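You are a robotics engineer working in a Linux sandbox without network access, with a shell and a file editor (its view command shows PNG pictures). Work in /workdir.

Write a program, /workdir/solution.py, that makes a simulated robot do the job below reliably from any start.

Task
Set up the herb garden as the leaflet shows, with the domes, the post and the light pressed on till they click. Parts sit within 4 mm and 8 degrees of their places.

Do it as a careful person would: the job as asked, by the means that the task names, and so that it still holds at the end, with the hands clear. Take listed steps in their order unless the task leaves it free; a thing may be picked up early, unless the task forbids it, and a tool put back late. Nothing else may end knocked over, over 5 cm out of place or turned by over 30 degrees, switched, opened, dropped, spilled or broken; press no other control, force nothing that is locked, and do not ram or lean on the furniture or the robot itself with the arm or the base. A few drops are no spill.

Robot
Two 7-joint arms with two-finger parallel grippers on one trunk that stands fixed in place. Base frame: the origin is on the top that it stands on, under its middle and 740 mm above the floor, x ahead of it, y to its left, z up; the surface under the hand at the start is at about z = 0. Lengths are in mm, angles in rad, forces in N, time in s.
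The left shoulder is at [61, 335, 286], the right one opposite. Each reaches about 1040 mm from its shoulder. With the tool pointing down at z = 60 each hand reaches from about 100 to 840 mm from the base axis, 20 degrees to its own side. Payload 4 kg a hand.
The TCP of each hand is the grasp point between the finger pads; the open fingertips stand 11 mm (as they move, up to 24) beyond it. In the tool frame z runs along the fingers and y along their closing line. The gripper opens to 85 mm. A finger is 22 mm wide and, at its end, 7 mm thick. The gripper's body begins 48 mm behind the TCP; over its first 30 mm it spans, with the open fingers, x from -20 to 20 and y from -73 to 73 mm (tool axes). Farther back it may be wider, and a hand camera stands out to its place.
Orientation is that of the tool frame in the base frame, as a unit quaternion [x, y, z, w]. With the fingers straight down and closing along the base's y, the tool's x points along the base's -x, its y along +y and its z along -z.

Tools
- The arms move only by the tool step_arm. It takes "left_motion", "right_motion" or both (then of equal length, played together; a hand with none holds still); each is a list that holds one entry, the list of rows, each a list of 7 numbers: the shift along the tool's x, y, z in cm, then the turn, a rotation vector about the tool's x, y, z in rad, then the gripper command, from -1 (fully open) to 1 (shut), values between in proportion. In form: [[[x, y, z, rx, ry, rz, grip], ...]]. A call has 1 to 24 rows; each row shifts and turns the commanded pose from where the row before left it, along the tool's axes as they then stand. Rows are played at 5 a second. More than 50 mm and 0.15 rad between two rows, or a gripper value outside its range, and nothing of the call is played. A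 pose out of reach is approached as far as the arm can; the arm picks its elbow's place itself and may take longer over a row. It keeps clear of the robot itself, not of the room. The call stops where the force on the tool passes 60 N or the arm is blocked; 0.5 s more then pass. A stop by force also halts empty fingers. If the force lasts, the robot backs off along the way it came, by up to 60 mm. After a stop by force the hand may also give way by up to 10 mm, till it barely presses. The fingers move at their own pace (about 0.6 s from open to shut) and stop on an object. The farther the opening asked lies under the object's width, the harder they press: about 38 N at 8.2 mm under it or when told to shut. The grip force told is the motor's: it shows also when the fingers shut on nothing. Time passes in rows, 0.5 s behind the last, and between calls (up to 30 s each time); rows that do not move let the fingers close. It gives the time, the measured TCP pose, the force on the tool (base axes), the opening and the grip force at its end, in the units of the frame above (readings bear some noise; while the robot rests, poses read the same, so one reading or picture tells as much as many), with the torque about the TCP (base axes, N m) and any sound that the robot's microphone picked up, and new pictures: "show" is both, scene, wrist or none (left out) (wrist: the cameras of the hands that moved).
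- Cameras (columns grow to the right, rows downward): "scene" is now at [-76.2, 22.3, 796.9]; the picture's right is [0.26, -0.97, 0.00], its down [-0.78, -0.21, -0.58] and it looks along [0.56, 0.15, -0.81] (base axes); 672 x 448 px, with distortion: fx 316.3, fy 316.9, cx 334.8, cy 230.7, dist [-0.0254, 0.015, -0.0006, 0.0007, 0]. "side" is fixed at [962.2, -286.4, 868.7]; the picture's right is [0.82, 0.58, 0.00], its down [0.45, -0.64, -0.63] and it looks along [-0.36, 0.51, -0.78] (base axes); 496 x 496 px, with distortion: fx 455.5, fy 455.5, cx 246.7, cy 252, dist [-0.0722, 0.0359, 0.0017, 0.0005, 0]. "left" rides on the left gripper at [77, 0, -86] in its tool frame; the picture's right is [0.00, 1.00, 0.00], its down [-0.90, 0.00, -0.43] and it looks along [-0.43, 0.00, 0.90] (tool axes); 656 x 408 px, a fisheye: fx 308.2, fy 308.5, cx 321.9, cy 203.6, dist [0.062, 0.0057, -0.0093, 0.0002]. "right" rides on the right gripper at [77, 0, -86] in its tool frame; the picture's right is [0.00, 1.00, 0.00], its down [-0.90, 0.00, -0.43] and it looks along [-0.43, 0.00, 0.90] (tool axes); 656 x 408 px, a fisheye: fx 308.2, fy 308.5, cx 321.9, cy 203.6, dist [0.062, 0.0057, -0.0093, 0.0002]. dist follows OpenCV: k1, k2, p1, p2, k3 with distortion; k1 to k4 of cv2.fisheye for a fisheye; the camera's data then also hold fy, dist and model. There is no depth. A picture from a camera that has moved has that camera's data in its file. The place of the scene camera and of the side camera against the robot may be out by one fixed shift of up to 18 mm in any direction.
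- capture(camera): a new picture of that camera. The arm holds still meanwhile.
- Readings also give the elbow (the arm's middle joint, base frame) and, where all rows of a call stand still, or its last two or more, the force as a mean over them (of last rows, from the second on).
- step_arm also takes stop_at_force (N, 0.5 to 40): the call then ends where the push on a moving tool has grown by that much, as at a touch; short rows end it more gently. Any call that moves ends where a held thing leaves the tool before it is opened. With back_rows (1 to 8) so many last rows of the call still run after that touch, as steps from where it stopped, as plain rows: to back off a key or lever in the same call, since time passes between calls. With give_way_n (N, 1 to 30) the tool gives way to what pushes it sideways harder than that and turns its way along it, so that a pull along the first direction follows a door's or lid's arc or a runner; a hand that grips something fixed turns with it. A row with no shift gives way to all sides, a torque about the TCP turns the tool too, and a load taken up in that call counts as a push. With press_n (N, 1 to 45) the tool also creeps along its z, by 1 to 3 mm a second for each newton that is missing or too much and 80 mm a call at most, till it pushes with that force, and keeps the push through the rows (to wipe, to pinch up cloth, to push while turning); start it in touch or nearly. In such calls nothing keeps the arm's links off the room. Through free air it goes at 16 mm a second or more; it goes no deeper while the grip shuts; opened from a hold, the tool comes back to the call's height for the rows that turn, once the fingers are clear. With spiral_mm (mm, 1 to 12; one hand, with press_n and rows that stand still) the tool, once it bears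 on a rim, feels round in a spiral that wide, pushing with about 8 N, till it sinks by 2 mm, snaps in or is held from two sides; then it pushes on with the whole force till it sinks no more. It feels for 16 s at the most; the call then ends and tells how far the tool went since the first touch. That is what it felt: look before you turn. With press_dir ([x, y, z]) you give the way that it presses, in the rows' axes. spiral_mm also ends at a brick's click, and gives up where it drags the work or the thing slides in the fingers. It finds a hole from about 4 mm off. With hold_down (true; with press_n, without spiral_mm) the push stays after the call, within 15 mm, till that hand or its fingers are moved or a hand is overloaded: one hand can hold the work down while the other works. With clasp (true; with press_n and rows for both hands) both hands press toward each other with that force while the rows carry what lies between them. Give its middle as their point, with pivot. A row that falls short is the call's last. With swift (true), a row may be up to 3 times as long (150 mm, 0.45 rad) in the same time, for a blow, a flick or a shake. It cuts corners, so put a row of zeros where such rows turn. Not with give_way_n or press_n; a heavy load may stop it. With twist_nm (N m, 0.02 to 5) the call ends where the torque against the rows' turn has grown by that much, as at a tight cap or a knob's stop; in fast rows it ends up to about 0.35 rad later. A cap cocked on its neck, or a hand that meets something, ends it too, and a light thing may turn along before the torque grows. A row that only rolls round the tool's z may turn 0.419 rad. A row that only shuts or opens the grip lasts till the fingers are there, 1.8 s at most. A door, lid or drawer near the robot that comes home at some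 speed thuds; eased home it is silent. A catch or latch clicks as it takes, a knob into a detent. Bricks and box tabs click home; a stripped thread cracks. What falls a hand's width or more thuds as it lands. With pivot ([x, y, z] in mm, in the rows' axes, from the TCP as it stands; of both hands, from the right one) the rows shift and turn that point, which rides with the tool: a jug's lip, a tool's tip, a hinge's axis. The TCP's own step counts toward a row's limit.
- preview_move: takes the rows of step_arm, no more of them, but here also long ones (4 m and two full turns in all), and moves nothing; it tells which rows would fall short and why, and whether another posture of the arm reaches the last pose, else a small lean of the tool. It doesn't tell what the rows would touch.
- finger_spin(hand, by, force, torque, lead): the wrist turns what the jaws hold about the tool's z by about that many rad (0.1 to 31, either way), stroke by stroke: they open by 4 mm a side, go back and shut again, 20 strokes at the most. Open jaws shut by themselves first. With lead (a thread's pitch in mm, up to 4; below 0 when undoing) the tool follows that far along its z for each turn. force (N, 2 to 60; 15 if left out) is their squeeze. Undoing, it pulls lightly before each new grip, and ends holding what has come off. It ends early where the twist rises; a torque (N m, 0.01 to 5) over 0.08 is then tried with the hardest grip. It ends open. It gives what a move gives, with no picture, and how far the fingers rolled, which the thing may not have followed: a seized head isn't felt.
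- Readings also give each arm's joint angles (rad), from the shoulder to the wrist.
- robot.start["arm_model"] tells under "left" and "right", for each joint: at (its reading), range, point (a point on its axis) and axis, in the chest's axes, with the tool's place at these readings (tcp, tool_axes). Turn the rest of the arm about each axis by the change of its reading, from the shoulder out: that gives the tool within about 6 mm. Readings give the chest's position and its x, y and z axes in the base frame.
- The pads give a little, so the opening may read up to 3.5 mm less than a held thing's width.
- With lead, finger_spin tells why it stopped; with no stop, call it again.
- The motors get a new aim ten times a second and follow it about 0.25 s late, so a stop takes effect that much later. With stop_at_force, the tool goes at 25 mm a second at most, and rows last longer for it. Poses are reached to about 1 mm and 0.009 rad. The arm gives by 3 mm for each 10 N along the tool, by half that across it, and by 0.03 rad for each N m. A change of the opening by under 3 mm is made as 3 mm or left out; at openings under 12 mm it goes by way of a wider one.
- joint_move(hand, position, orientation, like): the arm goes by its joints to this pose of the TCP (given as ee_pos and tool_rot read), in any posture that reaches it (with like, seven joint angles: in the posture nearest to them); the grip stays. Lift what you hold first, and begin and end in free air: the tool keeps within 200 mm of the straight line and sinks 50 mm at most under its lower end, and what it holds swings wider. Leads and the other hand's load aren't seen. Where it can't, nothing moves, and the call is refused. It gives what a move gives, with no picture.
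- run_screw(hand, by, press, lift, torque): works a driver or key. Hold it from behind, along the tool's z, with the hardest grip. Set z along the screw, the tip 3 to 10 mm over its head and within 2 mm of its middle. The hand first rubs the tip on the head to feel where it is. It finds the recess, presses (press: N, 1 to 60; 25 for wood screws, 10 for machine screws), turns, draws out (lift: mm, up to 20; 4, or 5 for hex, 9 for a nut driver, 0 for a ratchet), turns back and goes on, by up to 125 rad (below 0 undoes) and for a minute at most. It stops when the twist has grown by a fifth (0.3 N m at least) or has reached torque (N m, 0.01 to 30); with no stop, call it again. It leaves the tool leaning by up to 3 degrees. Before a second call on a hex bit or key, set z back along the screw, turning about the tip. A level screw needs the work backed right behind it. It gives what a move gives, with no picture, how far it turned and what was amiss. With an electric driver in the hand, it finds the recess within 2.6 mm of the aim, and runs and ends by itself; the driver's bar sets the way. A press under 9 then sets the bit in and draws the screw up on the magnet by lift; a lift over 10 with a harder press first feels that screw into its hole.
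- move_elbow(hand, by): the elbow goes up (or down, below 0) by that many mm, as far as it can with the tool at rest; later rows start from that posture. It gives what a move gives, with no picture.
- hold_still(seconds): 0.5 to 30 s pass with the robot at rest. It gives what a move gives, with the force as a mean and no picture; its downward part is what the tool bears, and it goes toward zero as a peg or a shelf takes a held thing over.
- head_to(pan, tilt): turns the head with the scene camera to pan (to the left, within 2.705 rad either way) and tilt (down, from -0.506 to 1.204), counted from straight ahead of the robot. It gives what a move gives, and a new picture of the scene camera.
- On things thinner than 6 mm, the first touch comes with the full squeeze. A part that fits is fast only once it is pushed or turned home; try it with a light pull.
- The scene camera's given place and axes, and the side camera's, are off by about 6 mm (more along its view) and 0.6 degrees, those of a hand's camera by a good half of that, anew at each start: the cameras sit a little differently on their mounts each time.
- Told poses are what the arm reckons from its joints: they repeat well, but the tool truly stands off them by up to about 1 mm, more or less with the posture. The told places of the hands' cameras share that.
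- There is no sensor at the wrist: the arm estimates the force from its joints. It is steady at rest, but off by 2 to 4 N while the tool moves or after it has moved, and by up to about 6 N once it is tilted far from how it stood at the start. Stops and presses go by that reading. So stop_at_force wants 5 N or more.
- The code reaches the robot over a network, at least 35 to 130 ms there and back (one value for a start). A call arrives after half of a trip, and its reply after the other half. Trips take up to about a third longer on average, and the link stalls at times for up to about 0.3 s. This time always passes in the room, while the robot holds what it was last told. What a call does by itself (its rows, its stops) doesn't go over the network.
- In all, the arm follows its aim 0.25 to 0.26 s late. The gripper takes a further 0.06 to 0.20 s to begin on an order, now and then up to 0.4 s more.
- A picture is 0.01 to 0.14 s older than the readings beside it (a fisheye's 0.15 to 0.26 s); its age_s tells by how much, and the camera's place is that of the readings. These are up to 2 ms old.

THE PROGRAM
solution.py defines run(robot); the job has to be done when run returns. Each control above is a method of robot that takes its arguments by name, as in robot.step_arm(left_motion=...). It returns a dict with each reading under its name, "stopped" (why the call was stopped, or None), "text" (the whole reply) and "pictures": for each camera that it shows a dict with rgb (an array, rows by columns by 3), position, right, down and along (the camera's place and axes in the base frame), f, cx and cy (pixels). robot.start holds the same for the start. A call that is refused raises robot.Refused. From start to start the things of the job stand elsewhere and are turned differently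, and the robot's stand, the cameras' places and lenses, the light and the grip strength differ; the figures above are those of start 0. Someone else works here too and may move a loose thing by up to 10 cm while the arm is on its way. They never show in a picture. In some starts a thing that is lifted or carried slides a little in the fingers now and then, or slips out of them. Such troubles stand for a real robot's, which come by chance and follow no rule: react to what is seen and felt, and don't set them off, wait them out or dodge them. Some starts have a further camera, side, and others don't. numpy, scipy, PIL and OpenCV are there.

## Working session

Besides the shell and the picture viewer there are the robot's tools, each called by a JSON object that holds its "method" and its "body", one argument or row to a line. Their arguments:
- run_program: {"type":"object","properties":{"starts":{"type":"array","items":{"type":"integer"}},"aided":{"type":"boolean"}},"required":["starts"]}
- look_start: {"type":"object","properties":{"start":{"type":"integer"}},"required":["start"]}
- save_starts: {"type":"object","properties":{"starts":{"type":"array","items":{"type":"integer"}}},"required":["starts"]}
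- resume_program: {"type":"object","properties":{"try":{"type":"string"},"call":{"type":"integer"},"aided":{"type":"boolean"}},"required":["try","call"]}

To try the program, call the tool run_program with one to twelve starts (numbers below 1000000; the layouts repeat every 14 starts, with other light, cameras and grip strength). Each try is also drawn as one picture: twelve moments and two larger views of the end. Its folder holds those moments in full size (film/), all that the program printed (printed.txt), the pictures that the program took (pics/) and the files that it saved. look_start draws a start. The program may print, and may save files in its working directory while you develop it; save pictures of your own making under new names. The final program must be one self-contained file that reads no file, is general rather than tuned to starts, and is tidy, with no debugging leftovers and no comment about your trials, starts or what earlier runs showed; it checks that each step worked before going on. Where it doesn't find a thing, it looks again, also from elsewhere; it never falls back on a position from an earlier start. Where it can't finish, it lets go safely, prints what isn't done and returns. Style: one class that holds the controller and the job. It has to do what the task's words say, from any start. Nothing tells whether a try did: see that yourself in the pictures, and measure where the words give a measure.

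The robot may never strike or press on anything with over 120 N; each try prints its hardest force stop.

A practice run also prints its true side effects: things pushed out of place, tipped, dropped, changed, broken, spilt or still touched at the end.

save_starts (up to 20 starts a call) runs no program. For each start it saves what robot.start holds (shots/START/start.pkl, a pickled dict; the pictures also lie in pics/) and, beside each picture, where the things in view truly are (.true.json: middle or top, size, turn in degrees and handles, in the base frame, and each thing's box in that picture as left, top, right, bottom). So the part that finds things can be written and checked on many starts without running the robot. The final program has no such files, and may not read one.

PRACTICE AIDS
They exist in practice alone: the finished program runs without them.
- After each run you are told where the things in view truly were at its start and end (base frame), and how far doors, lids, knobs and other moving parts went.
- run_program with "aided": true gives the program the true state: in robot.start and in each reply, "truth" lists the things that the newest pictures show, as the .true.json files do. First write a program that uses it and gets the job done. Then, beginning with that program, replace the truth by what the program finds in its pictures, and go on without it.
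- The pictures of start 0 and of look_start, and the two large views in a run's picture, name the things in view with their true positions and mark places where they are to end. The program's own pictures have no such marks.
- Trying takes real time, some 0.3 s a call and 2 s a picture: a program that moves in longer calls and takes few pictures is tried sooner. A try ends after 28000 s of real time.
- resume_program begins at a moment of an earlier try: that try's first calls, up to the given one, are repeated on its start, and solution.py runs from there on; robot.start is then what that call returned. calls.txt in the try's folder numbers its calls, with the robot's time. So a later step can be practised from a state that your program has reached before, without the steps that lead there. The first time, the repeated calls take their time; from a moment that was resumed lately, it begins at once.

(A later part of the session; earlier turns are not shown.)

View /workdir/v/m0.png

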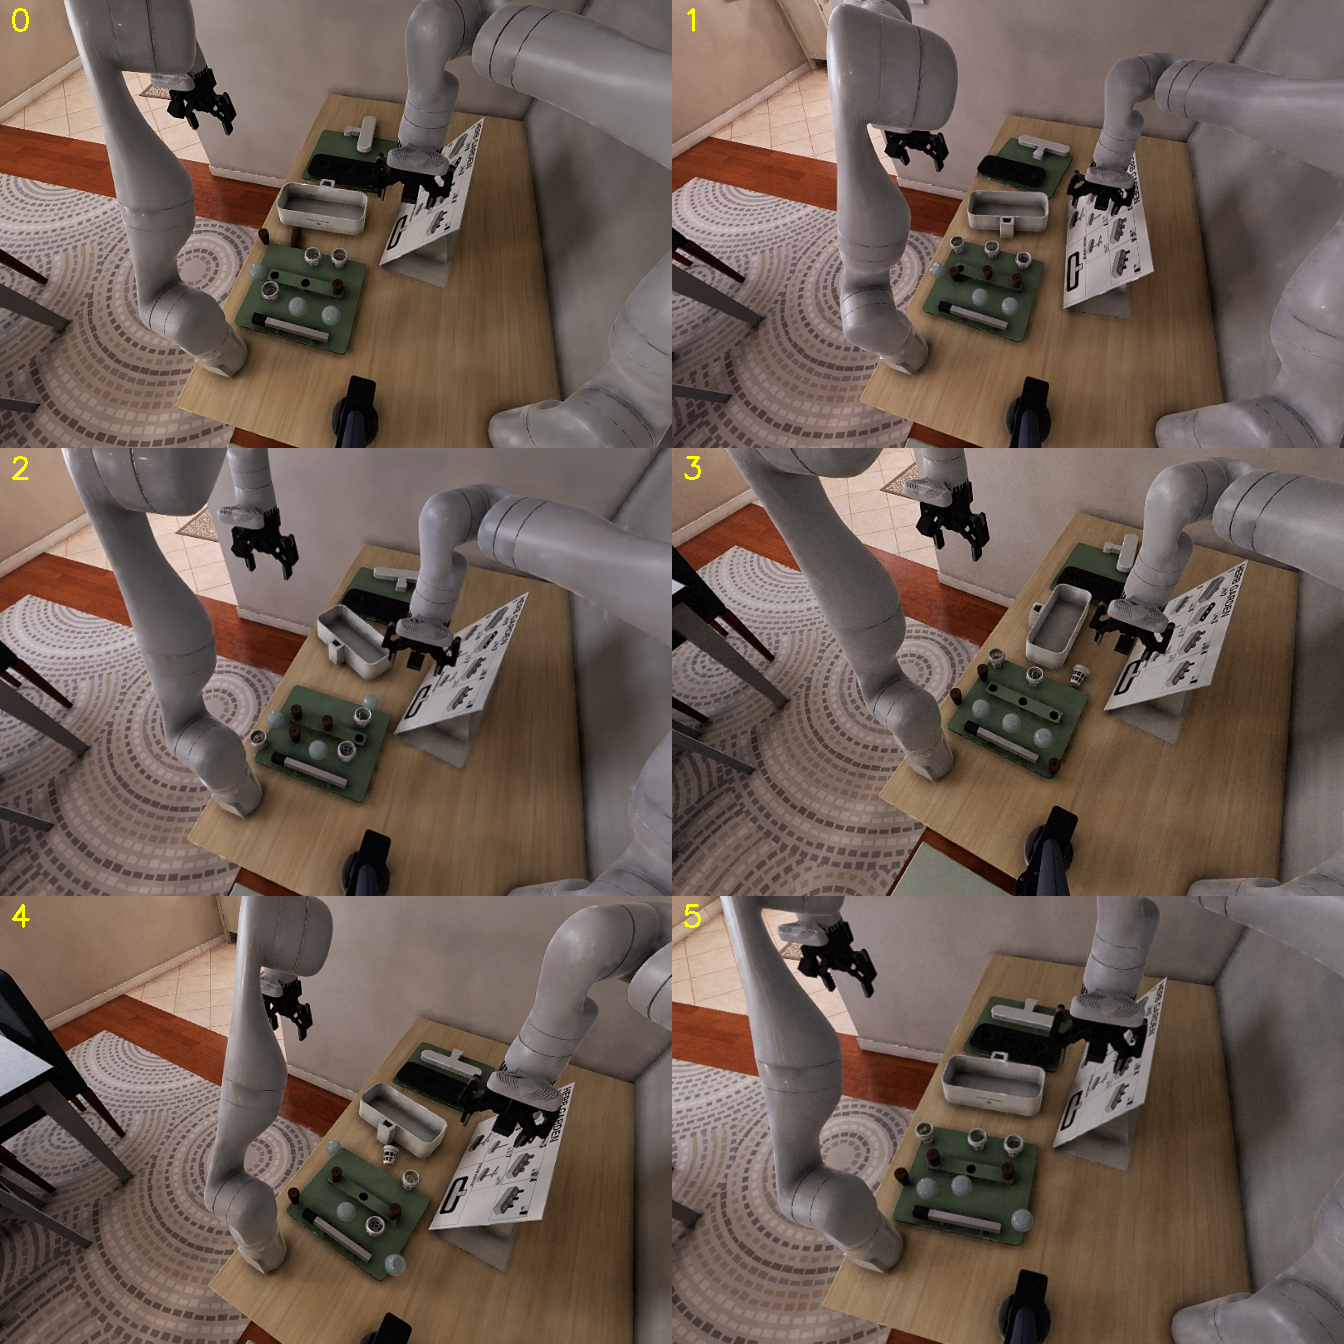

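View /workdir/v/m1.png

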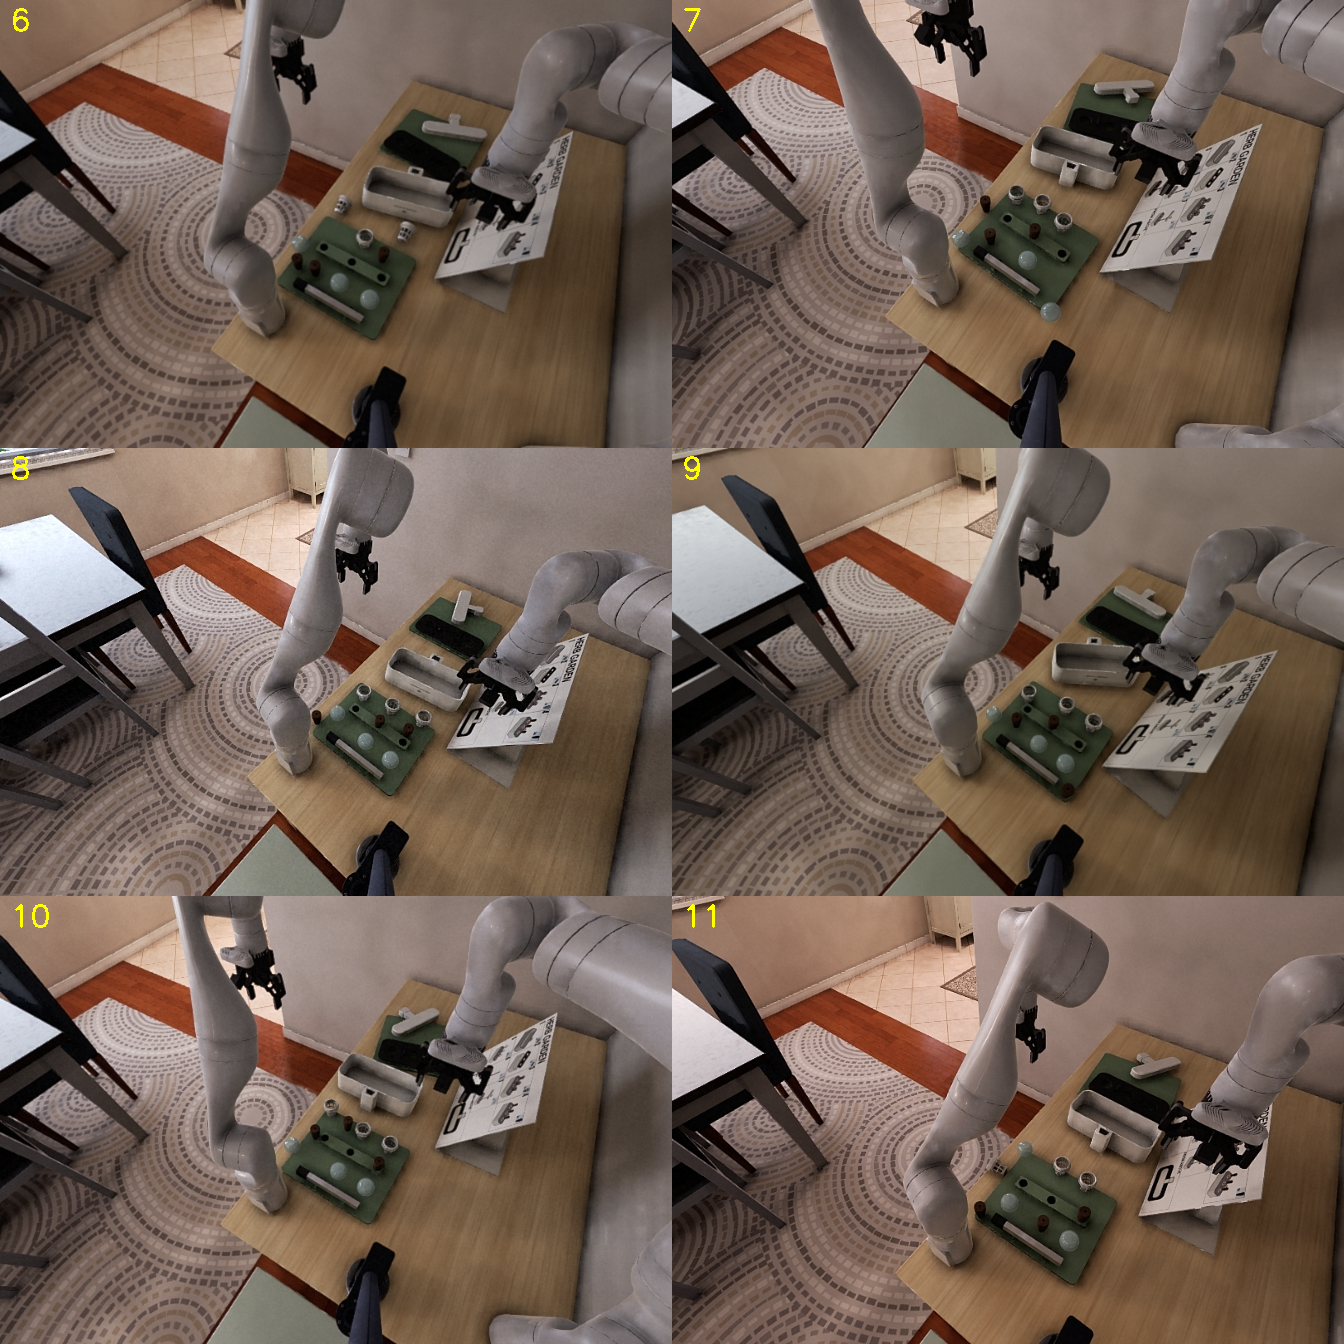

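```bash
mkdir -p /workdir/dev; cd /workdir; cat > dev/base.py <<'EOF'
import numpy as np, cv2, pickle, time
from scipy.spatial.transform import Rotation as Rot

def unit(v):
    v=np.asarray(v,float); return v/np.linalg.norm(v)
def down(yaw):
    """tool pointing down; yaw=0: the start orientation (camera toward the robot)"""
    return Rot.from_euler('z',yaw,degrees=True).as_matrix()@np.diag([-1.,1,-1])
def frame(z,y):
    z=unit(z); y=np.asarray(y,float); y=unit(y-z*(y@z)); return np.column_stack([np.cross(y,z),y,z])
CAM_T=np.array([77.,0,-86]); CAM_R=np.array([[0,1,0],[-0.9031,0,-0.4294],[-0.4294,0,0.9031]]).T
class Ex:
    def __init__(s,robot):
        s.r=robot; s.last=robot.start; s.grip={'left':-1,'right':-1}; s.n=0
    def pose(s,h):
        return np.array(s.last[h+'_ee_pos'],float), Rot.from_quat(s.last[h+'_tool_rot']).as_matrix()
    def rows(s,p0,R0,p,R,g,step=40,astep=.14,n=None):
        rv=Rot.from_matrix(R0.T@R).as_rotvec()
        n=n or max(1,int(np.ceil(max(np.linalg.norm(p-p0)/step,np.linalg.norm(rv)/astep))))
        out=[];Rc=R0
        for i in range(n):
            out.append([*(Rc.T@(p-p0)/n/10),*(rv/n),g]); Rc=Rc@Rot.from_rotvec(rv/n).as_matrix()
        return [[float(x) for x in r] for r in out]
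    def move(s,h,p,R=None,g=None,step=40,**kw):
        p0,R0=s.pose(h); p=np.asarray(p,float); R=R0 if R is None else R
        if g is not None: s.grip[h]=g
        rows=s.rows(p0,R0,p,R,s.grip[h],step)
        for i in range(0,len(rows),24):
            s.last=s.r.step_arm(**{h+'_motion':[rows[i:i+24]]},**kw)
            if s.last['stopped']: break
        s.rep(h,p,R)
        return s.last
    def rep(s,h,p=None,R=None):
        p1,R1=s.pose(h); L=s.last
        print(f"t={L['time_s']} {h} at {p1} err {None if p is None else np.round(p1-p,1)} {None if R is None else round(np.degrees(Rot.from_matrix(R.T@R1).magnitude()),2)} F {L[h+'_contact_force']} T {L[h+'_wrist_torque']} w {L[h+'_gripper_width']} {L[h+'_finger_force']} q {L[h+'_joint angles']} stop {L['stopped']}", {k:v for k,v in L.items() if 'sound' in k})
    def look(s,h,cam,target,right):
        """camera at cam looking at target with picture right along right"""
        a=unit(np.array(target,float)-cam); r=np.asarray(right,float); r=unit(r-a*(r@a)); C=np.column_stack([r,np.cross(a,r),a])
        R=Rot.from_matrix(C@CAM_R.T).as_matrix(); return np.asarray(cam,float)-R@CAM_T,R
    def snap(s,cam,name=None):
        r=s.r.capture(camera=cam); s.n+=1
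        pickle.dump({k:v for k,v in r.items()},open(f'{name or s.n}.pkl','wb'))
        return r
EOF
cat > dev/e1.py <<'EOF'
def run(robot):
    e=Ex(robot)
    print(robot.start.keys())
    e.move('right',[300,-330,330])
    print(e.last['text'])
    e.move('left',[450,300,330])
    for i,x in enumerate([450,600,740]):
        y=-105-0.14*(x-594)
        p,R=e.look('left',np.array([x+15,y+190,290.]),[x,y,140],[-1,0.1,0])
        print(p,R)
        print(robot.preview_move(left_motion=[e.rows(*e.pose('left'),p,R,-1,n=4)])['text'])
        e.move('left',p,R)
        r=e.snap('left',f'leaf{i}')
    print(r['text'], r.keys())
EOF
cat dev/base.py dev/e1.py > solution.py
```

```text
(no output)
```

{"method": "run_program", "body": {
  "starts": [0],
  "aided": true
}}

```text
start 0: the program ran to its end; ended at 8 s after 11 calls; force stops 0; side effects: none; picture: runs/002_start0/film.png
truly, at the start (base frame, mm): herb garden tank middle [552.0, 225.0, 39.0], turned -87.0 degrees; grow deck middle [743.0, 197.0, 22.0], turned -91.0 degrees; grow basket middle [229.0, 276.0, 36.0], turned 82.0 degrees; peat plug middle [422.0, 279.0, 12.0], turned 127.0 degrees; grow basket middle [357.0, 200.0, 36.0], turned 180.0 degrees; peat plug middle [394.0, 364.0, 28.0], turned 73.0 degrees; grow basket middle [373.0, 127.0, 36.0], turned 44.0 degrees; peat plug middle [284.0, 111.0, 38.0], turned 180.0 degrees; grow dome middle [285.0, 346.0, 25.0], turned 97.0 degrees; grow dome middle [217.0, 201.0, 25.0], turned 180.0 degrees; grow dome middle [216.0, 111.0, 25.0], turned 180.0 degrees; lamp post middle [159.0, 201.0, 24.0], turned 0.0 degrees; grow light middle [958.0, 198.0, 21.0], turned 4.0 degrees; herb garden leaflet middle [594.0, -105.0,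 133.0], turned 172.0 degrees; herb garden parts board middle [263.0, 201.0, 12.0], turned 180.0 degrees
truly, at the end (base frame, mm): herb garden tank middle [552.0, 225.0, 39.0], turned -87.0 degrees; grow deck middle [743.0, 197.0, 22.0], turned -91.0 degrees; grow basket middle [229.0, 276.0, 36.0], turned 82.0 degrees; peat plug middle [422.0, 279.0, 12.0], turned 127.0 degrees; grow basket middle [357.0, 200.0, 36.0], turned 180.0 degrees; peat plug middle [394.0, 364.0, 28.0], turned 73.0 degrees; grow basket middle [373.0, 127.0, 36.0], turned 44.0 degrees; peat plug middle [284.0, 111.0, 38.0], turned 180.0 degrees; grow dome middle [285.0, 346.0, 25.0], turned 97.0 degrees; grow dome middle [217.0, 201.0, 25.0], turned 180.0 degrees; grow dome middle [216.0, 111.0, 25.0], turned 180.0 degrees; lamp post middle [159.0, 201.0, 24.0], turned 0.0 degrees; grow light middle [958.0, 198.0, 21.0], turned 4.0 degrees; herb garden parts board middle [263.0, 201.0, 12.0], turned 180.0 degrees; herb garden leaflet middle [594.0, -105.0, 133.0], turned 172.0 degrees; herb garden parts board middle [815.0, 196.0, 5.0], turned 179.0 degrees
torque: [0.03, -0.05, -0.03]
left_gripper_width: 85.1
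left_finger_force: 0.0
left_joint angles: [0.162, 0.415, 0.792, 1.372, -0.291, 1.475, -2.525]
left_elbow: [233.0, 309.0, 668.9]
right_ee_pos: [300.2, -330.2, 330.2]
right_tool_rot: [0.001, 1.0, 0.001, 0.0]
right_contact_force: [0.0, 1.1, 0.5]
right_wrist_torque: [-0.23, 0.02, -0.08]
right_gripper_width: 85.1
right_finger_force: 0.0
right_joint angles: [0.342, -0.18, 0.284, 1.939, 0.049, 1.375, 3.068]
right_elbow: [-7.0, -360.2, 700.0]
right joints allow a turn about the tool's z of: [6.283, 0.0]
chest position: [0.3, 0.0, 285.8]
chest axes: [[1.0, -0.0001, 0.0], [0.0001, 1.0, 0.0], [0.0, 0.0, 1.0]]
head pan, tilt: [0.262, 0.948]
t=4.2 left at [450.  299.9 330.5] err [ 0.  -0.1  0.5] 0.16 F [-0.6, 0.1, 0.6] T [-0.09, -0.09, -0.2] w 85.1 0.1 q [0.651, 0.22, 0.731, 1.581, -0.147, 1.395, -3.047] stop None {}
[460.15879725  38.48583769 195.89304576] [[-0.02902704 -0.99618625 -0.08228238]
 [-0.21945186  0.08665983 -0.97176692]
 [ 0.97519142 -0.01015049 -0.2211304 ]]
left hand would fall short: row 2, 3, 4 (row 2: joint 6, 7 at its end (1 is at the shoulder); short by 6.0 mm and 0.035 rad; another posture of the arm reaches the last pose)
t=6.3 left at [454.4 175.1 264.7] err [ -5.8 136.6  68.8] 57.52 F [-2.4, 1.6, 0.7] T [0.01, -0.17, 0.31] w 85.1 0.0 q [0.661, 0.84, 1.323, 1.548, -1.051, 2.047, -3.06] stop None {}
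[610.15879725  17.48583769 195.89304576] [[-0.02902704 -0.99618625 -0.08228238]
 [-0.21945186  0.08665983 -0.97176692]
 [ 0.97519142 -0.01015049 -0.2211304 ]]
left hand would fall short: row 1, 2, 3, 4 (row 1: joint 6, 7 at its end (1 is at the shoulder); short by 56.0 mm and 0.244 rad; another posture of the arm reaches the last pose)
t=7.2 left at [454.4 174.4 263.5] err [-155.8  156.9   67.6] 56.55 F [-0.5, 0.9, 1.3] T [0.12, -0.05, -0.03] w 85.1 0.0 q [0.651, 0.843, 1.314, 1.555, -1.059, 2.051, -3.061] stop None {}
[750.15879725  -2.11416231 195.89304576] [[-0.02902704 -0.99618625 -0.08228238]
 [-0.21945186  0.08665983 -0.97176692]
 [ 0.97519142 -0.01015049 -0.2211304 ]]
left hand would fall short: row 1, 2, 3, 4 (row 1: joint 6, 7 at its end (1 is at the shoulder); short by 86.0 mm and 0.244 rad; another posture of the arm reaches the last pose)
t=8.0 left at [456.1 173.7 262.2] err [-294.1  175.8   66.3] 56.55 F [-1.0, 1.1, 1.0] T [0.16, -0.12, 0.18] w 85.1 0.0 q [0.649, 0.846, 1.311, 1.55, -1.065, 2.049, -3.065] stop None {}
taken dict_keys(['stopped', 'text', 'taken', 'truth', 'pictures'])
```

```bash
cd /workdir; ls runs/002_start0 runs/002_start0/*; head -c 1800 runs/002_start0/printed.txt; cat runs/002_start0/calls.txt | cut -c1-300
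```

```text
runs/002_start0/calls.txt
runs/002_start0/film.png
runs/002_start0/leaf0.pkl
runs/002_start0/leaf1.pkl
runs/002_start0/leaf2.pkl
runs/002_start0/printed.txt
runs/002_start0/solution.py

runs/002_start0:
calls.txt
film
film.png
leaf0.pkl
leaf1.pkl
leaf2.pkl
pics
printed.txt
solution.py

runs/002_start0/film:
00_0s.png
01_0s.png
02_0s.png
03_6s.png
04_6s.png
05_6s.png
06_6s.png
07_6s.png
08_6s.png
09_8s.png
10_8s.png
11_8s.png

runs/002_start0/pics:
000_left.json
000_left.png
000_right.json
000_right.png
000_scene.json
000_scene.png
000_side.json
000_side.png
006_left.json
006_left.png
009_left.json
009_left.png
012_left.json
012_left.png
dict_keys(['stopped', 'text', 'time_s', 'left_ee_pos', 'left_tool_rot', 'left_contact_force', 'left_wrist_torque', 'left_gripper_width', 'left_finger_force', 'left_joint angles', 'left_elbow', 'right_ee_pos', 'right_tool_rot', 'right_contact_force', 'right_wrist_torque', 'right_gripper_width', 'right_finger_force', 'right_joint angles', 'right_elbow', 'chest position', 'chest axes', 'head pan, tilt', 'truth', 'pictures', 'arm_model'])
t=2.5 right at [ 300.2 -330.2  330.2] err [ 0.2 -0.2  0.2] 0.16 F [0.0, 1.1, 0.5] T [-0.23, 0.02, -0.08] w 85.1 0.0 q [0.342, -0.18, 0.284, 1.939, 0.049, 1.375, 3.068] stop None {}
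time_s: 2.5
left_ee_pos: [491.7, 484.6, 327.5]
left_tool_rot: [0.0, 1.0, 0.0, 0.0]
left_contact_force: [-0.3, 0.0, 0.1]
left_wrist_torque: [0.03, -0.05, -0.03]
left_gripper_width: 85.1
left_finger_force: 0.0
left_joint angles: [0.162, 0.415, 0.792, 1.372, -0.291, 1.475, -2.525]
left_elbow: [233.0, 309.0, 668.9]
right_ee_pos: [300.2, -330.2, 330.2]
right_tool_rot: [0.001, 1.0, 0.001, 0.0]
right_contact_force: [0.0, 1.1, 0.5]
right_wrist_torque: [-0.23, 0.02, -0.08]
right_gripper_width: 85.1
right_finger_force: 0.0
right_joint angles: [0.342, -0.18, 0.284, 1.939, 0.049, 1.375, 3.068]
right_elbow: [-7.0, -360.2, 700.0]
right joints allow a turn about the tool's z of: [6.283, 0.0]
chest position: [0.3, 0.0, 285.8]
chest axes: [[1.0, -0.0001, 0.0], [0.0001, 1.0, 0.0], [0.0, 0.0, 1.0]]
head pan, tilt: [0.262, 0.948]
t=4.2 left at [450.  299.9 330.5] err [ 0.  -0.1  0.5] 0.16 F [-0.6, 0.1, 0.6] T [-0.09, -0.09, -0.2] w 85.1 0.1 q [0.651, 0.22, 0.731, 1.581, -0.147, 1.395, -3.047] stop None {}
[460.15879725  38.48583769 195.89304576] [[-0.02902704 -0.99618625 -0.08228238]
 [-0.21945186  0.08665983 -0.97176692]
 [ 0.97519142 -0.01015049 -0.2211304 ]]
left hand would fall1 2.5 s step_arm
2 4.2 s step_arm
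3 4.3 s preview_move
4 6.3 s step_arm
5 6.3 s capture
6 6.4 s preview_move
7 7.2 s step_arm
8 7.2 s capture
9 7.3 s preview_move
10 8.0 s step_arm
11 8.1 s capture
```

View /workdir/runs/002_start0/film.png

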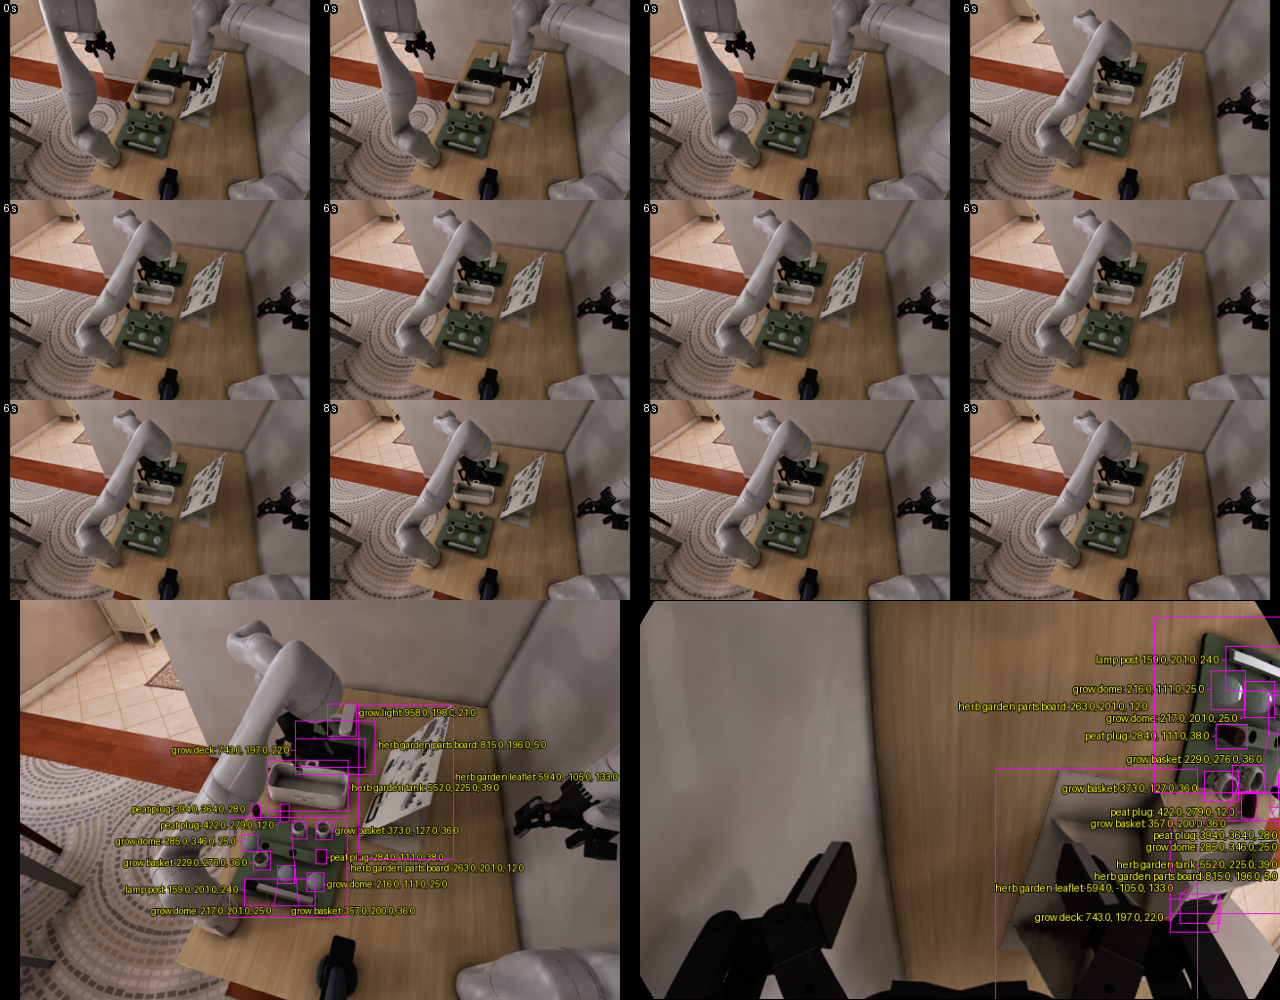

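```bash
cd /workdir; cat >> dev/base.py <<'EOF'

def rodr(a,t):
    K=np.array([[0,-a[2],a[1]],[a[2],0,-a[0]],[-a[1],a[0],0]]); return np.eye(3)+np.sin(t)*K+(1-np.cos(t))*K@K
class Arm:
    def __init__(s,start,h):
        m=start['arm_model'][h]; C=np.array(start['chest axes']).T; o=np.array(start['chest position'])
        s.q0=np.array(m['at']); s.lim=np.array(m['range']); s.pt=np.array(m['point'])@C.T+o; s.ax=np.array([unit(a) for a in m['axis']])@C.T
        s.tcp=C@np.array(m['tcp'])+o; s.R0=Rot.from_matrix(C@np.array(m['tool_axes']).T).as_matrix()
    def fk(s,q):
        R=np.eye(3); t=np.zeros(3); P=[];A=[]
        for i in range(7):
            P.append(R@s.pt[i]+t); A.append(R@s.ax[i]); Ri=rodr(s.ax[i],q[i]-s.q0[i]); t=t+R@(s.pt[i]-Ri@s.pt[i]); R=R@Ri
        return R@s.tcp+t,R@s.R0,np.array(P),np.array(A)
    def ik(s,p,R,q,it=80,pull=0.05,marg=0.05):
        q=np.array(q,float); mid=s.lim.mean(1); mid[1]=.4; half=(s.lim[:,1]-s.lim[:,0])/2
        for k in range(it):
            pc,Rc,P,A=s.fk(q); e=np.r_[(p-pc)/300,Rot.from_matrix(R@Rc.T).as_rotvec()]
            J=np.vstack([np.cross(A,pc-P).T/300,A.T]); Ji=J.T@np.linalg.inv(J@J.T+1e-3*np.eye(6))
            dq=Ji@e
            if k<it-10: dq+=(np.eye(7)-Ji@J)@(-pull*4*((q-mid)/half)**3)
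            dq*=min(1,.3/(np.abs(dq).max()+1e-9)); q=np.clip(q+dq,s.lim[:,0]+marg,s.lim[:,1]-marg)
        return q,np.linalg.norm(e[:3])*300+np.linalg.norm(e[3:])*100
def jm(e,h,p,R,seed=None):
    arm=Arm(e.r.start,h); best=None
    for q7 in (-2,0,2):
        q=np.array(seed or [0.3,0.4,0.2,1.4,0,1.3,0.]); q[6]=q7
        q,err=arm.ik(np.array(p,float),R,q)
        if best is None or err<best[1]-0.1: best=(q,err)
    print('ik',np.round(best[0],2),round(best[1],2))
    try:
        e.last=e.r.joint_move(hand=h,position=[float(x) for x in p],orientation=[float(x) for x in Rot.from_matrix(R).as_quat()],like=[float(x) for x in best[0]])
    except e.r.Refused as x: print('refused',x)
    e.rep(h,np.array(p,float),R)
def tilt(R,axis,deg): return Rot.from_rotvec(unit(axis)*np.radians(deg)).as_matrix()@R
EOF
cat > dev/e1.py <<'EOF'
def run(robot):
    e=Ex(robot)
    e.move('right',[300,-200,400])
    jm(e,'left',[450,250,330],down(-90))
    for i,x in enumerate([480,600,720]):
        y=-105-0.14*(x-594)
        p,R=e.look('left',np.array([x+22,y+165,255.]),[x,y+5,135],[1,-0.14,0])
        jm(e,'left',p+[0,40,40],R)
        e.move('left',p,R)
        r=e.snap('left',f'leaf{i}')
        e.move('left',p+[0,40,40],R)
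    for i,(x,y,z) in enumerate([(200,200,200),(330,200,200),(520,220,260),(700,200,200)]):
        jm(e,'left',[x,y,z+40],down(180))
        e.move('left',[x,y,z])
        e.snap('left',f'top{i}')
    jm(e,'left',[880,200,230],tilt(down(180),[0,1,0],-35))
    e.snap('left',f'top4')
EOF
cat dev/base.py dev/e1.py > solution.py
```

```text
(no output)
```

{"method": "run_program", "body": {
  "starts": [0],
  "aided": true
}}

```text
start 0: the program ran to its end; ended at 37 s after 28 calls; force stops 0; side effects: none; picture: runs/003_start0/film.png
truly, at the start (base frame, mm): herb garden tank middle [552.0, 225.0, 39.0], turned -87.0 degrees; grow deck middle [743.0, 197.0, 22.0], turned -91.0 degrees; grow basket middle [229.0, 276.0, 36.0], turned 82.0 degrees; peat plug middle [422.0, 279.0, 12.0], turned 127.0 degrees; grow basket middle [357.0, 200.0, 36.0], turned 180.0 degrees; peat plug middle [394.0, 364.0, 28.0], turned 73.0 degrees; grow basket middle [373.0, 127.0, 36.0], turned 44.0 degrees; peat plug middle [284.0, 111.0, 38.0], turned 180.0 degrees; grow dome middle [285.0, 346.0, 25.0], turned 97.0 degrees; grow dome middle [217.0, 201.0, 25.0], turned 180.0 degrees; grow dome middle [216.0, 111.0, 25.0], turned 180.0 degrees; lamp post middle [159.0, 201.0, 24.0], turned 0.0 degrees; grow light middle [958.0, 198.0, 21.0], turned 4.0 degrees; herb garden leaflet middle [594.0, -105.0, 133.0], turned 172.0 degrees; herb garden parts board middle [263.0, 201.0, 12.0], turned 180.0 degrees
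truly, at the end (base frame, mm): herb garden tank middle [552.0, 225.0, 39.0], turned -87.0 degrees; grow deck middle [743.0, 197.0, 22.0], turned -91.0 degrees; grow basket middle [229.0, 276.0, 36.0], turned 82.0 degrees; peat plug middle [422.0, 279.0, 12.0], turned 127.0 degrees; grow basket middle [357.0, 200.0, 36.0], turned 180.0 degrees; peat plug middle [394.0, 364.0, 28.0], turned 73.0 degrees; grow basket middle [373.0, 127.0, 36.0], turned 44.0 degrees; peat plug middle [284.0, 111.0, 38.0], turned 180.0 degrees; grow dome middle [285.0, 346.0, 25.0], turned 97.0 degrees; grow dome middle [217.0, 201.0, 25.0], turned 180.0 degrees; grow dome middle [216.0, 111.0, 25.0], turned 180.0 degrees; lamp post middle [159.0, 201.0, 24.0], turned 0.0 degrees; grow light middle [958.0, 198.0, 21.0], turned 4.0 degrees; herb garden parts board middle [815.0, 196.0, 5.0], turned 179.0 degrees; herb garden leaflet middle [594.0, -105.0, 133.0], turned 172.0 degrees
74  3.  ] 182.08
refused it found no way there; nothing moved
t=14.0 left at [606.1  -8.1 254.8] err [-121.1   16.9   -0.3] 0.14 F [-0.8, -0.3, 0.0] T [0.04, -0.18, -0.08] w 85.1 0.1 q [0.333, 0.757, 0.01, 1.016, -0.506, 1.3, -1.639] stop None {}
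t=16.0 left at [702.8 -54.2 222.6] err [-24.4  10.8   7.5] 0.11 F [-0.9, 2.1, 0.0] T [-0.39, -0.15, 0.27] w 85.1 0.0 q [0.347, 1.264, 0.054, 0.038, -0.534, 1.71, -1.878] stop None {}
t=17.5 left at [705.2 -48.4 227.4] err [-22.  -23.4 -27.7] 0.41 F [-1.2, 1.1, 0.1] T [-0.19, -0.31, 0.13] w 85.1 0.0 q [0.339, 1.258, 0.072, 0.037, -0.553, 1.716, -1.874] stop None {}
ik [ 0.4  -0.21 -0.27  2.26 -0.06  1.08 -0.64] 0.0
t=23.9 left at [199.8 200.  239.7] err [-0.2  0.  -0.3] 0.34 F [-0.1, -1.1, 0.6] T [0.11, -0.14, -0.04] w 85.1 0.1 q [0.393, -0.209, -0.274, 2.262, -0.065, 1.082, -0.637] stop None {}
t=24.6 left at [200.3 199.9 200.6] err [ 0.3 -0.1  0.6] 0.16 F [-1.3, -0.6, 1.0] T [0.07, -0.27, -0.14] w 85.1 0.0 q [0.393, -0.133, -0.3, 2.356, -0.051, 0.915, -0.665] stop None {}
ik [ 0.24  0.07 -0.22  2.02  0.02  1.05 -0.47] 0.0
t=26.4 left at [330.4 200.7 239.4] err [ 0.4  0.7 -0.6] 0.32 F [-0.8, -0.1, 0.3] T [-0.08, -0.16, -0.08] w 85.1 0.0 q [0.281, 0.072, -0.171, 2.021, 0.012, 1.052, -0.454] stop None {}
t=27.1 left at [330.  199.1 200.3] err [ 0.  -0.9  0.3] 0.11 F [-0.7, -0.2, 0.6] T [0.0, -0.14, -0.12] w 85.1 0.2 q [0.291, 0.133, -0.175, 2.101, 0.028, 0.911, -0.476] stop None {}
ik [ 0.14  0.41 -0.15  1.37  0.06  1.37 -0.28] 0.0
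t=29.9 left at [519.8 220.2 299.5] err [-0.2  0.2 -0.5] 0.26 F [-1.6, -1.0, -1.1] T [0.01, -0.39, -0.08] w 85.1 0.0 q [0.133, 0.412, -0.152, 1.367, 0.061, 1.37, -0.281] stop None {}
t=30.6 left at [521.  219.6 261.4] err [ 1.  -0.4  1.4] 0.11 F [-0.8, -0.2, 1.2] T [-0.01, -0.2, -0.01] w 85.1 0.1 q [0.134, 0.438, -0.15, 1.452, 0.066, 1.258, -0.286] stop None {}
ik [ 0.18  0.94 -0.06  0.59  0.05  1.62 -0.22] 0.0
t=33.7 left at [699.7 199.9 239.7] err [-0.3 -0.1 -0.3] 0.41 F [-1.1, 0.0, 0.7] T [-0.1, -0.25, -0.1] w 85.1 0.0 q [0.173, 0.946, -0.099, 0.576, 0.08, 1.627, -0.23] stop None {}
t=34.6 left at [700.7 200.2 200. ] err [0.7 0.2 0. ] 0.11 F [-0.5, 0.1, 0.0] T [-0.07, -0.02, -0.26] w 85.1 0.1 q [0.18, 0.949, -0.058, 0.691, 0.047, 1.506, -0.222] stop None {}
ik [ 0.15  0.96 -0.14  0.75  0.3   0.84 -0.33] 0.0
t=37.3 left at [879.6 200.1 229.6] err [-0.4  0.1 -0.4] 0.23 F [-1.3, -0.1, -0.6] T [-0.12, -0.22, -0.13] w 85.1 0.1 q [0.162, 0.965, -0.11, 0.745, 0.276, 0.85, -0.319] stop None {}
```

```bash
cd /workdir; cat > dev/mont.py <<'EOF'
import sys,cv2,numpy as np,pickle
def load(f):
    if f.endswith('.pkl'):
        d=pickle.load(open(f,'rb')); p=list(d['pictures'].values())[0]; return p['rgb'][:,:,::-1].copy()
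    return cv2.imread(f)
if __name__=='__main__':
    out,cols,scale=sys.argv[1],int(sys.argv[2]),float(sys.argv[3]); fs=sys.argv[4:]
    ims=[]
    for f in fs:
        im=load(f); im=(255*(im/255.)**0.7).astype(np.uint8)
        im=cv2.resize(im,None,fx=scale,fy=scale,interpolation=cv2.INTER_CUBIC if scale>1 else cv2.INTER_AREA); cv2.putText(im,f.split('/')[-1],(5,15),0,.5,(0,255,255),1); ims.append(im)
    H=max(i.shape[0] for i in ims); W=max(i.shape[1] for i in ims)
    ims=[np.pad(i,((0,H-i.shape[0]),(0,W-i.shape[1]),(0,0))) for i in ims]
    while len(ims)%cols: ims.append(np.zeros_like(ims[0]))
    cv2.imwrite(out,np.vstack([np.hstack(ims[i:i+cols]) for i in range(0,len(ims),cols)]))
EOF
python3 - <<'EOF'
import pickle,cv2,numpy as np
for i in range(3):
    im=pickle.load(open(f'/workdir/runs/003_start0/leaf{i}.pkl','rb'))['pictures']['left']['rgb'][::-1,::-1,::-1]
    cv2.imwrite(f'/workdir/v/leaf{i}.png',cv2.resize(im,None,fx=2,fy=2,interpolation=cv2.INTER_CUBIC))
EOF
```

```text
(no output)
```

View /workdir/v/leaf0.png

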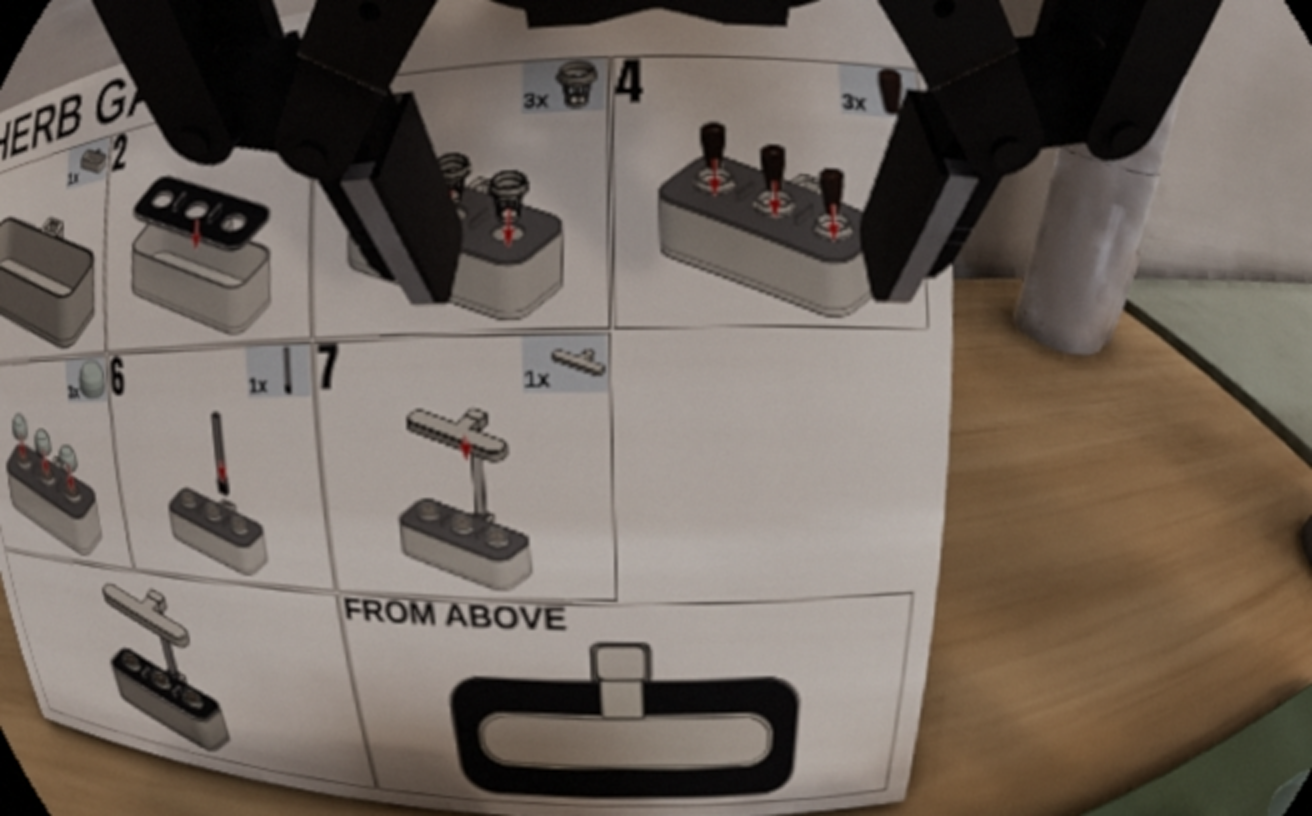

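View /workdir/v/leaf2.png

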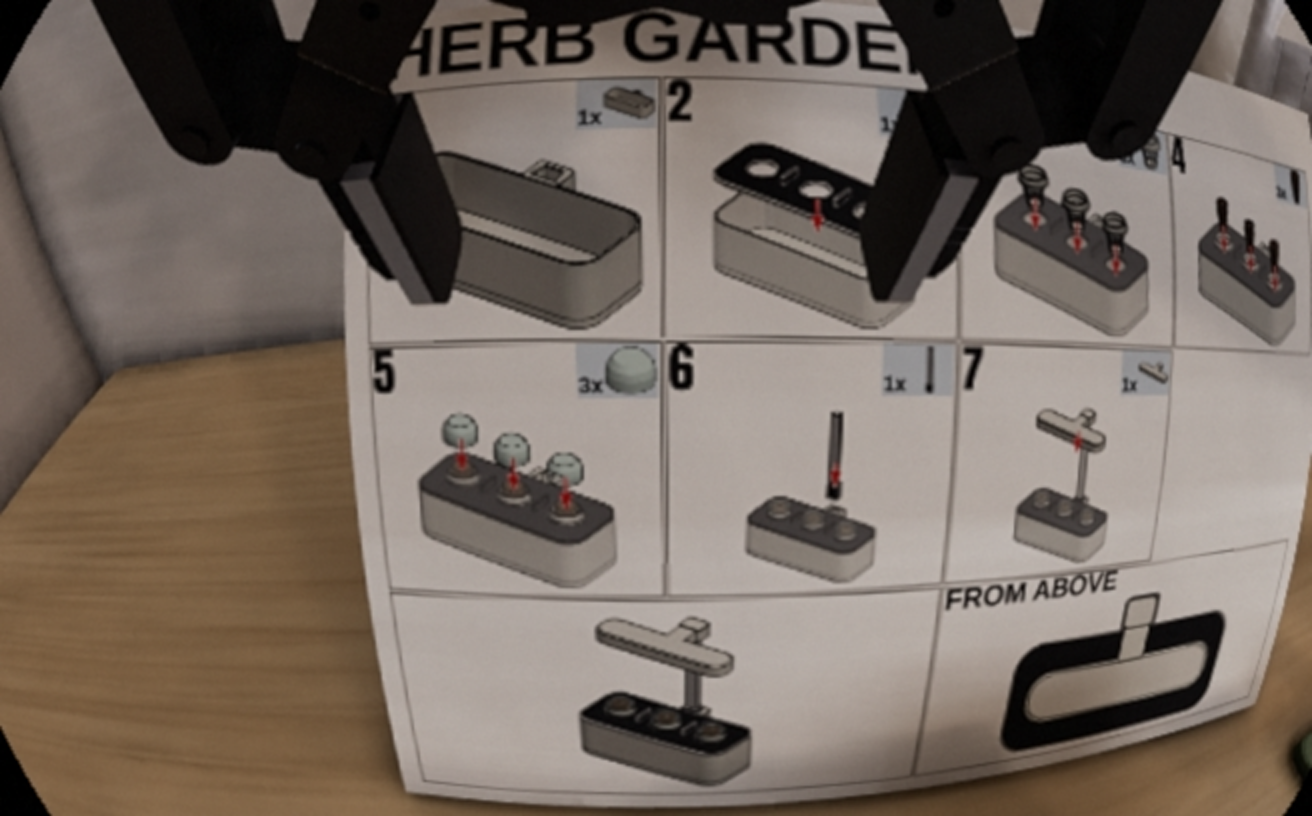

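```bash
cd /workdir; R=runs/003_start0; python3 dev/mont.py v/a.png 1 2 $R/top0.pkl $R/top1.pkl;  python3 dev/mont.py v/b.png 1 2 $R/top2.pkl $R/top3.pkl; python3 dev/mont.py v/c.png 1 2 $R/top4.pkl
```

```text
(no output)
```

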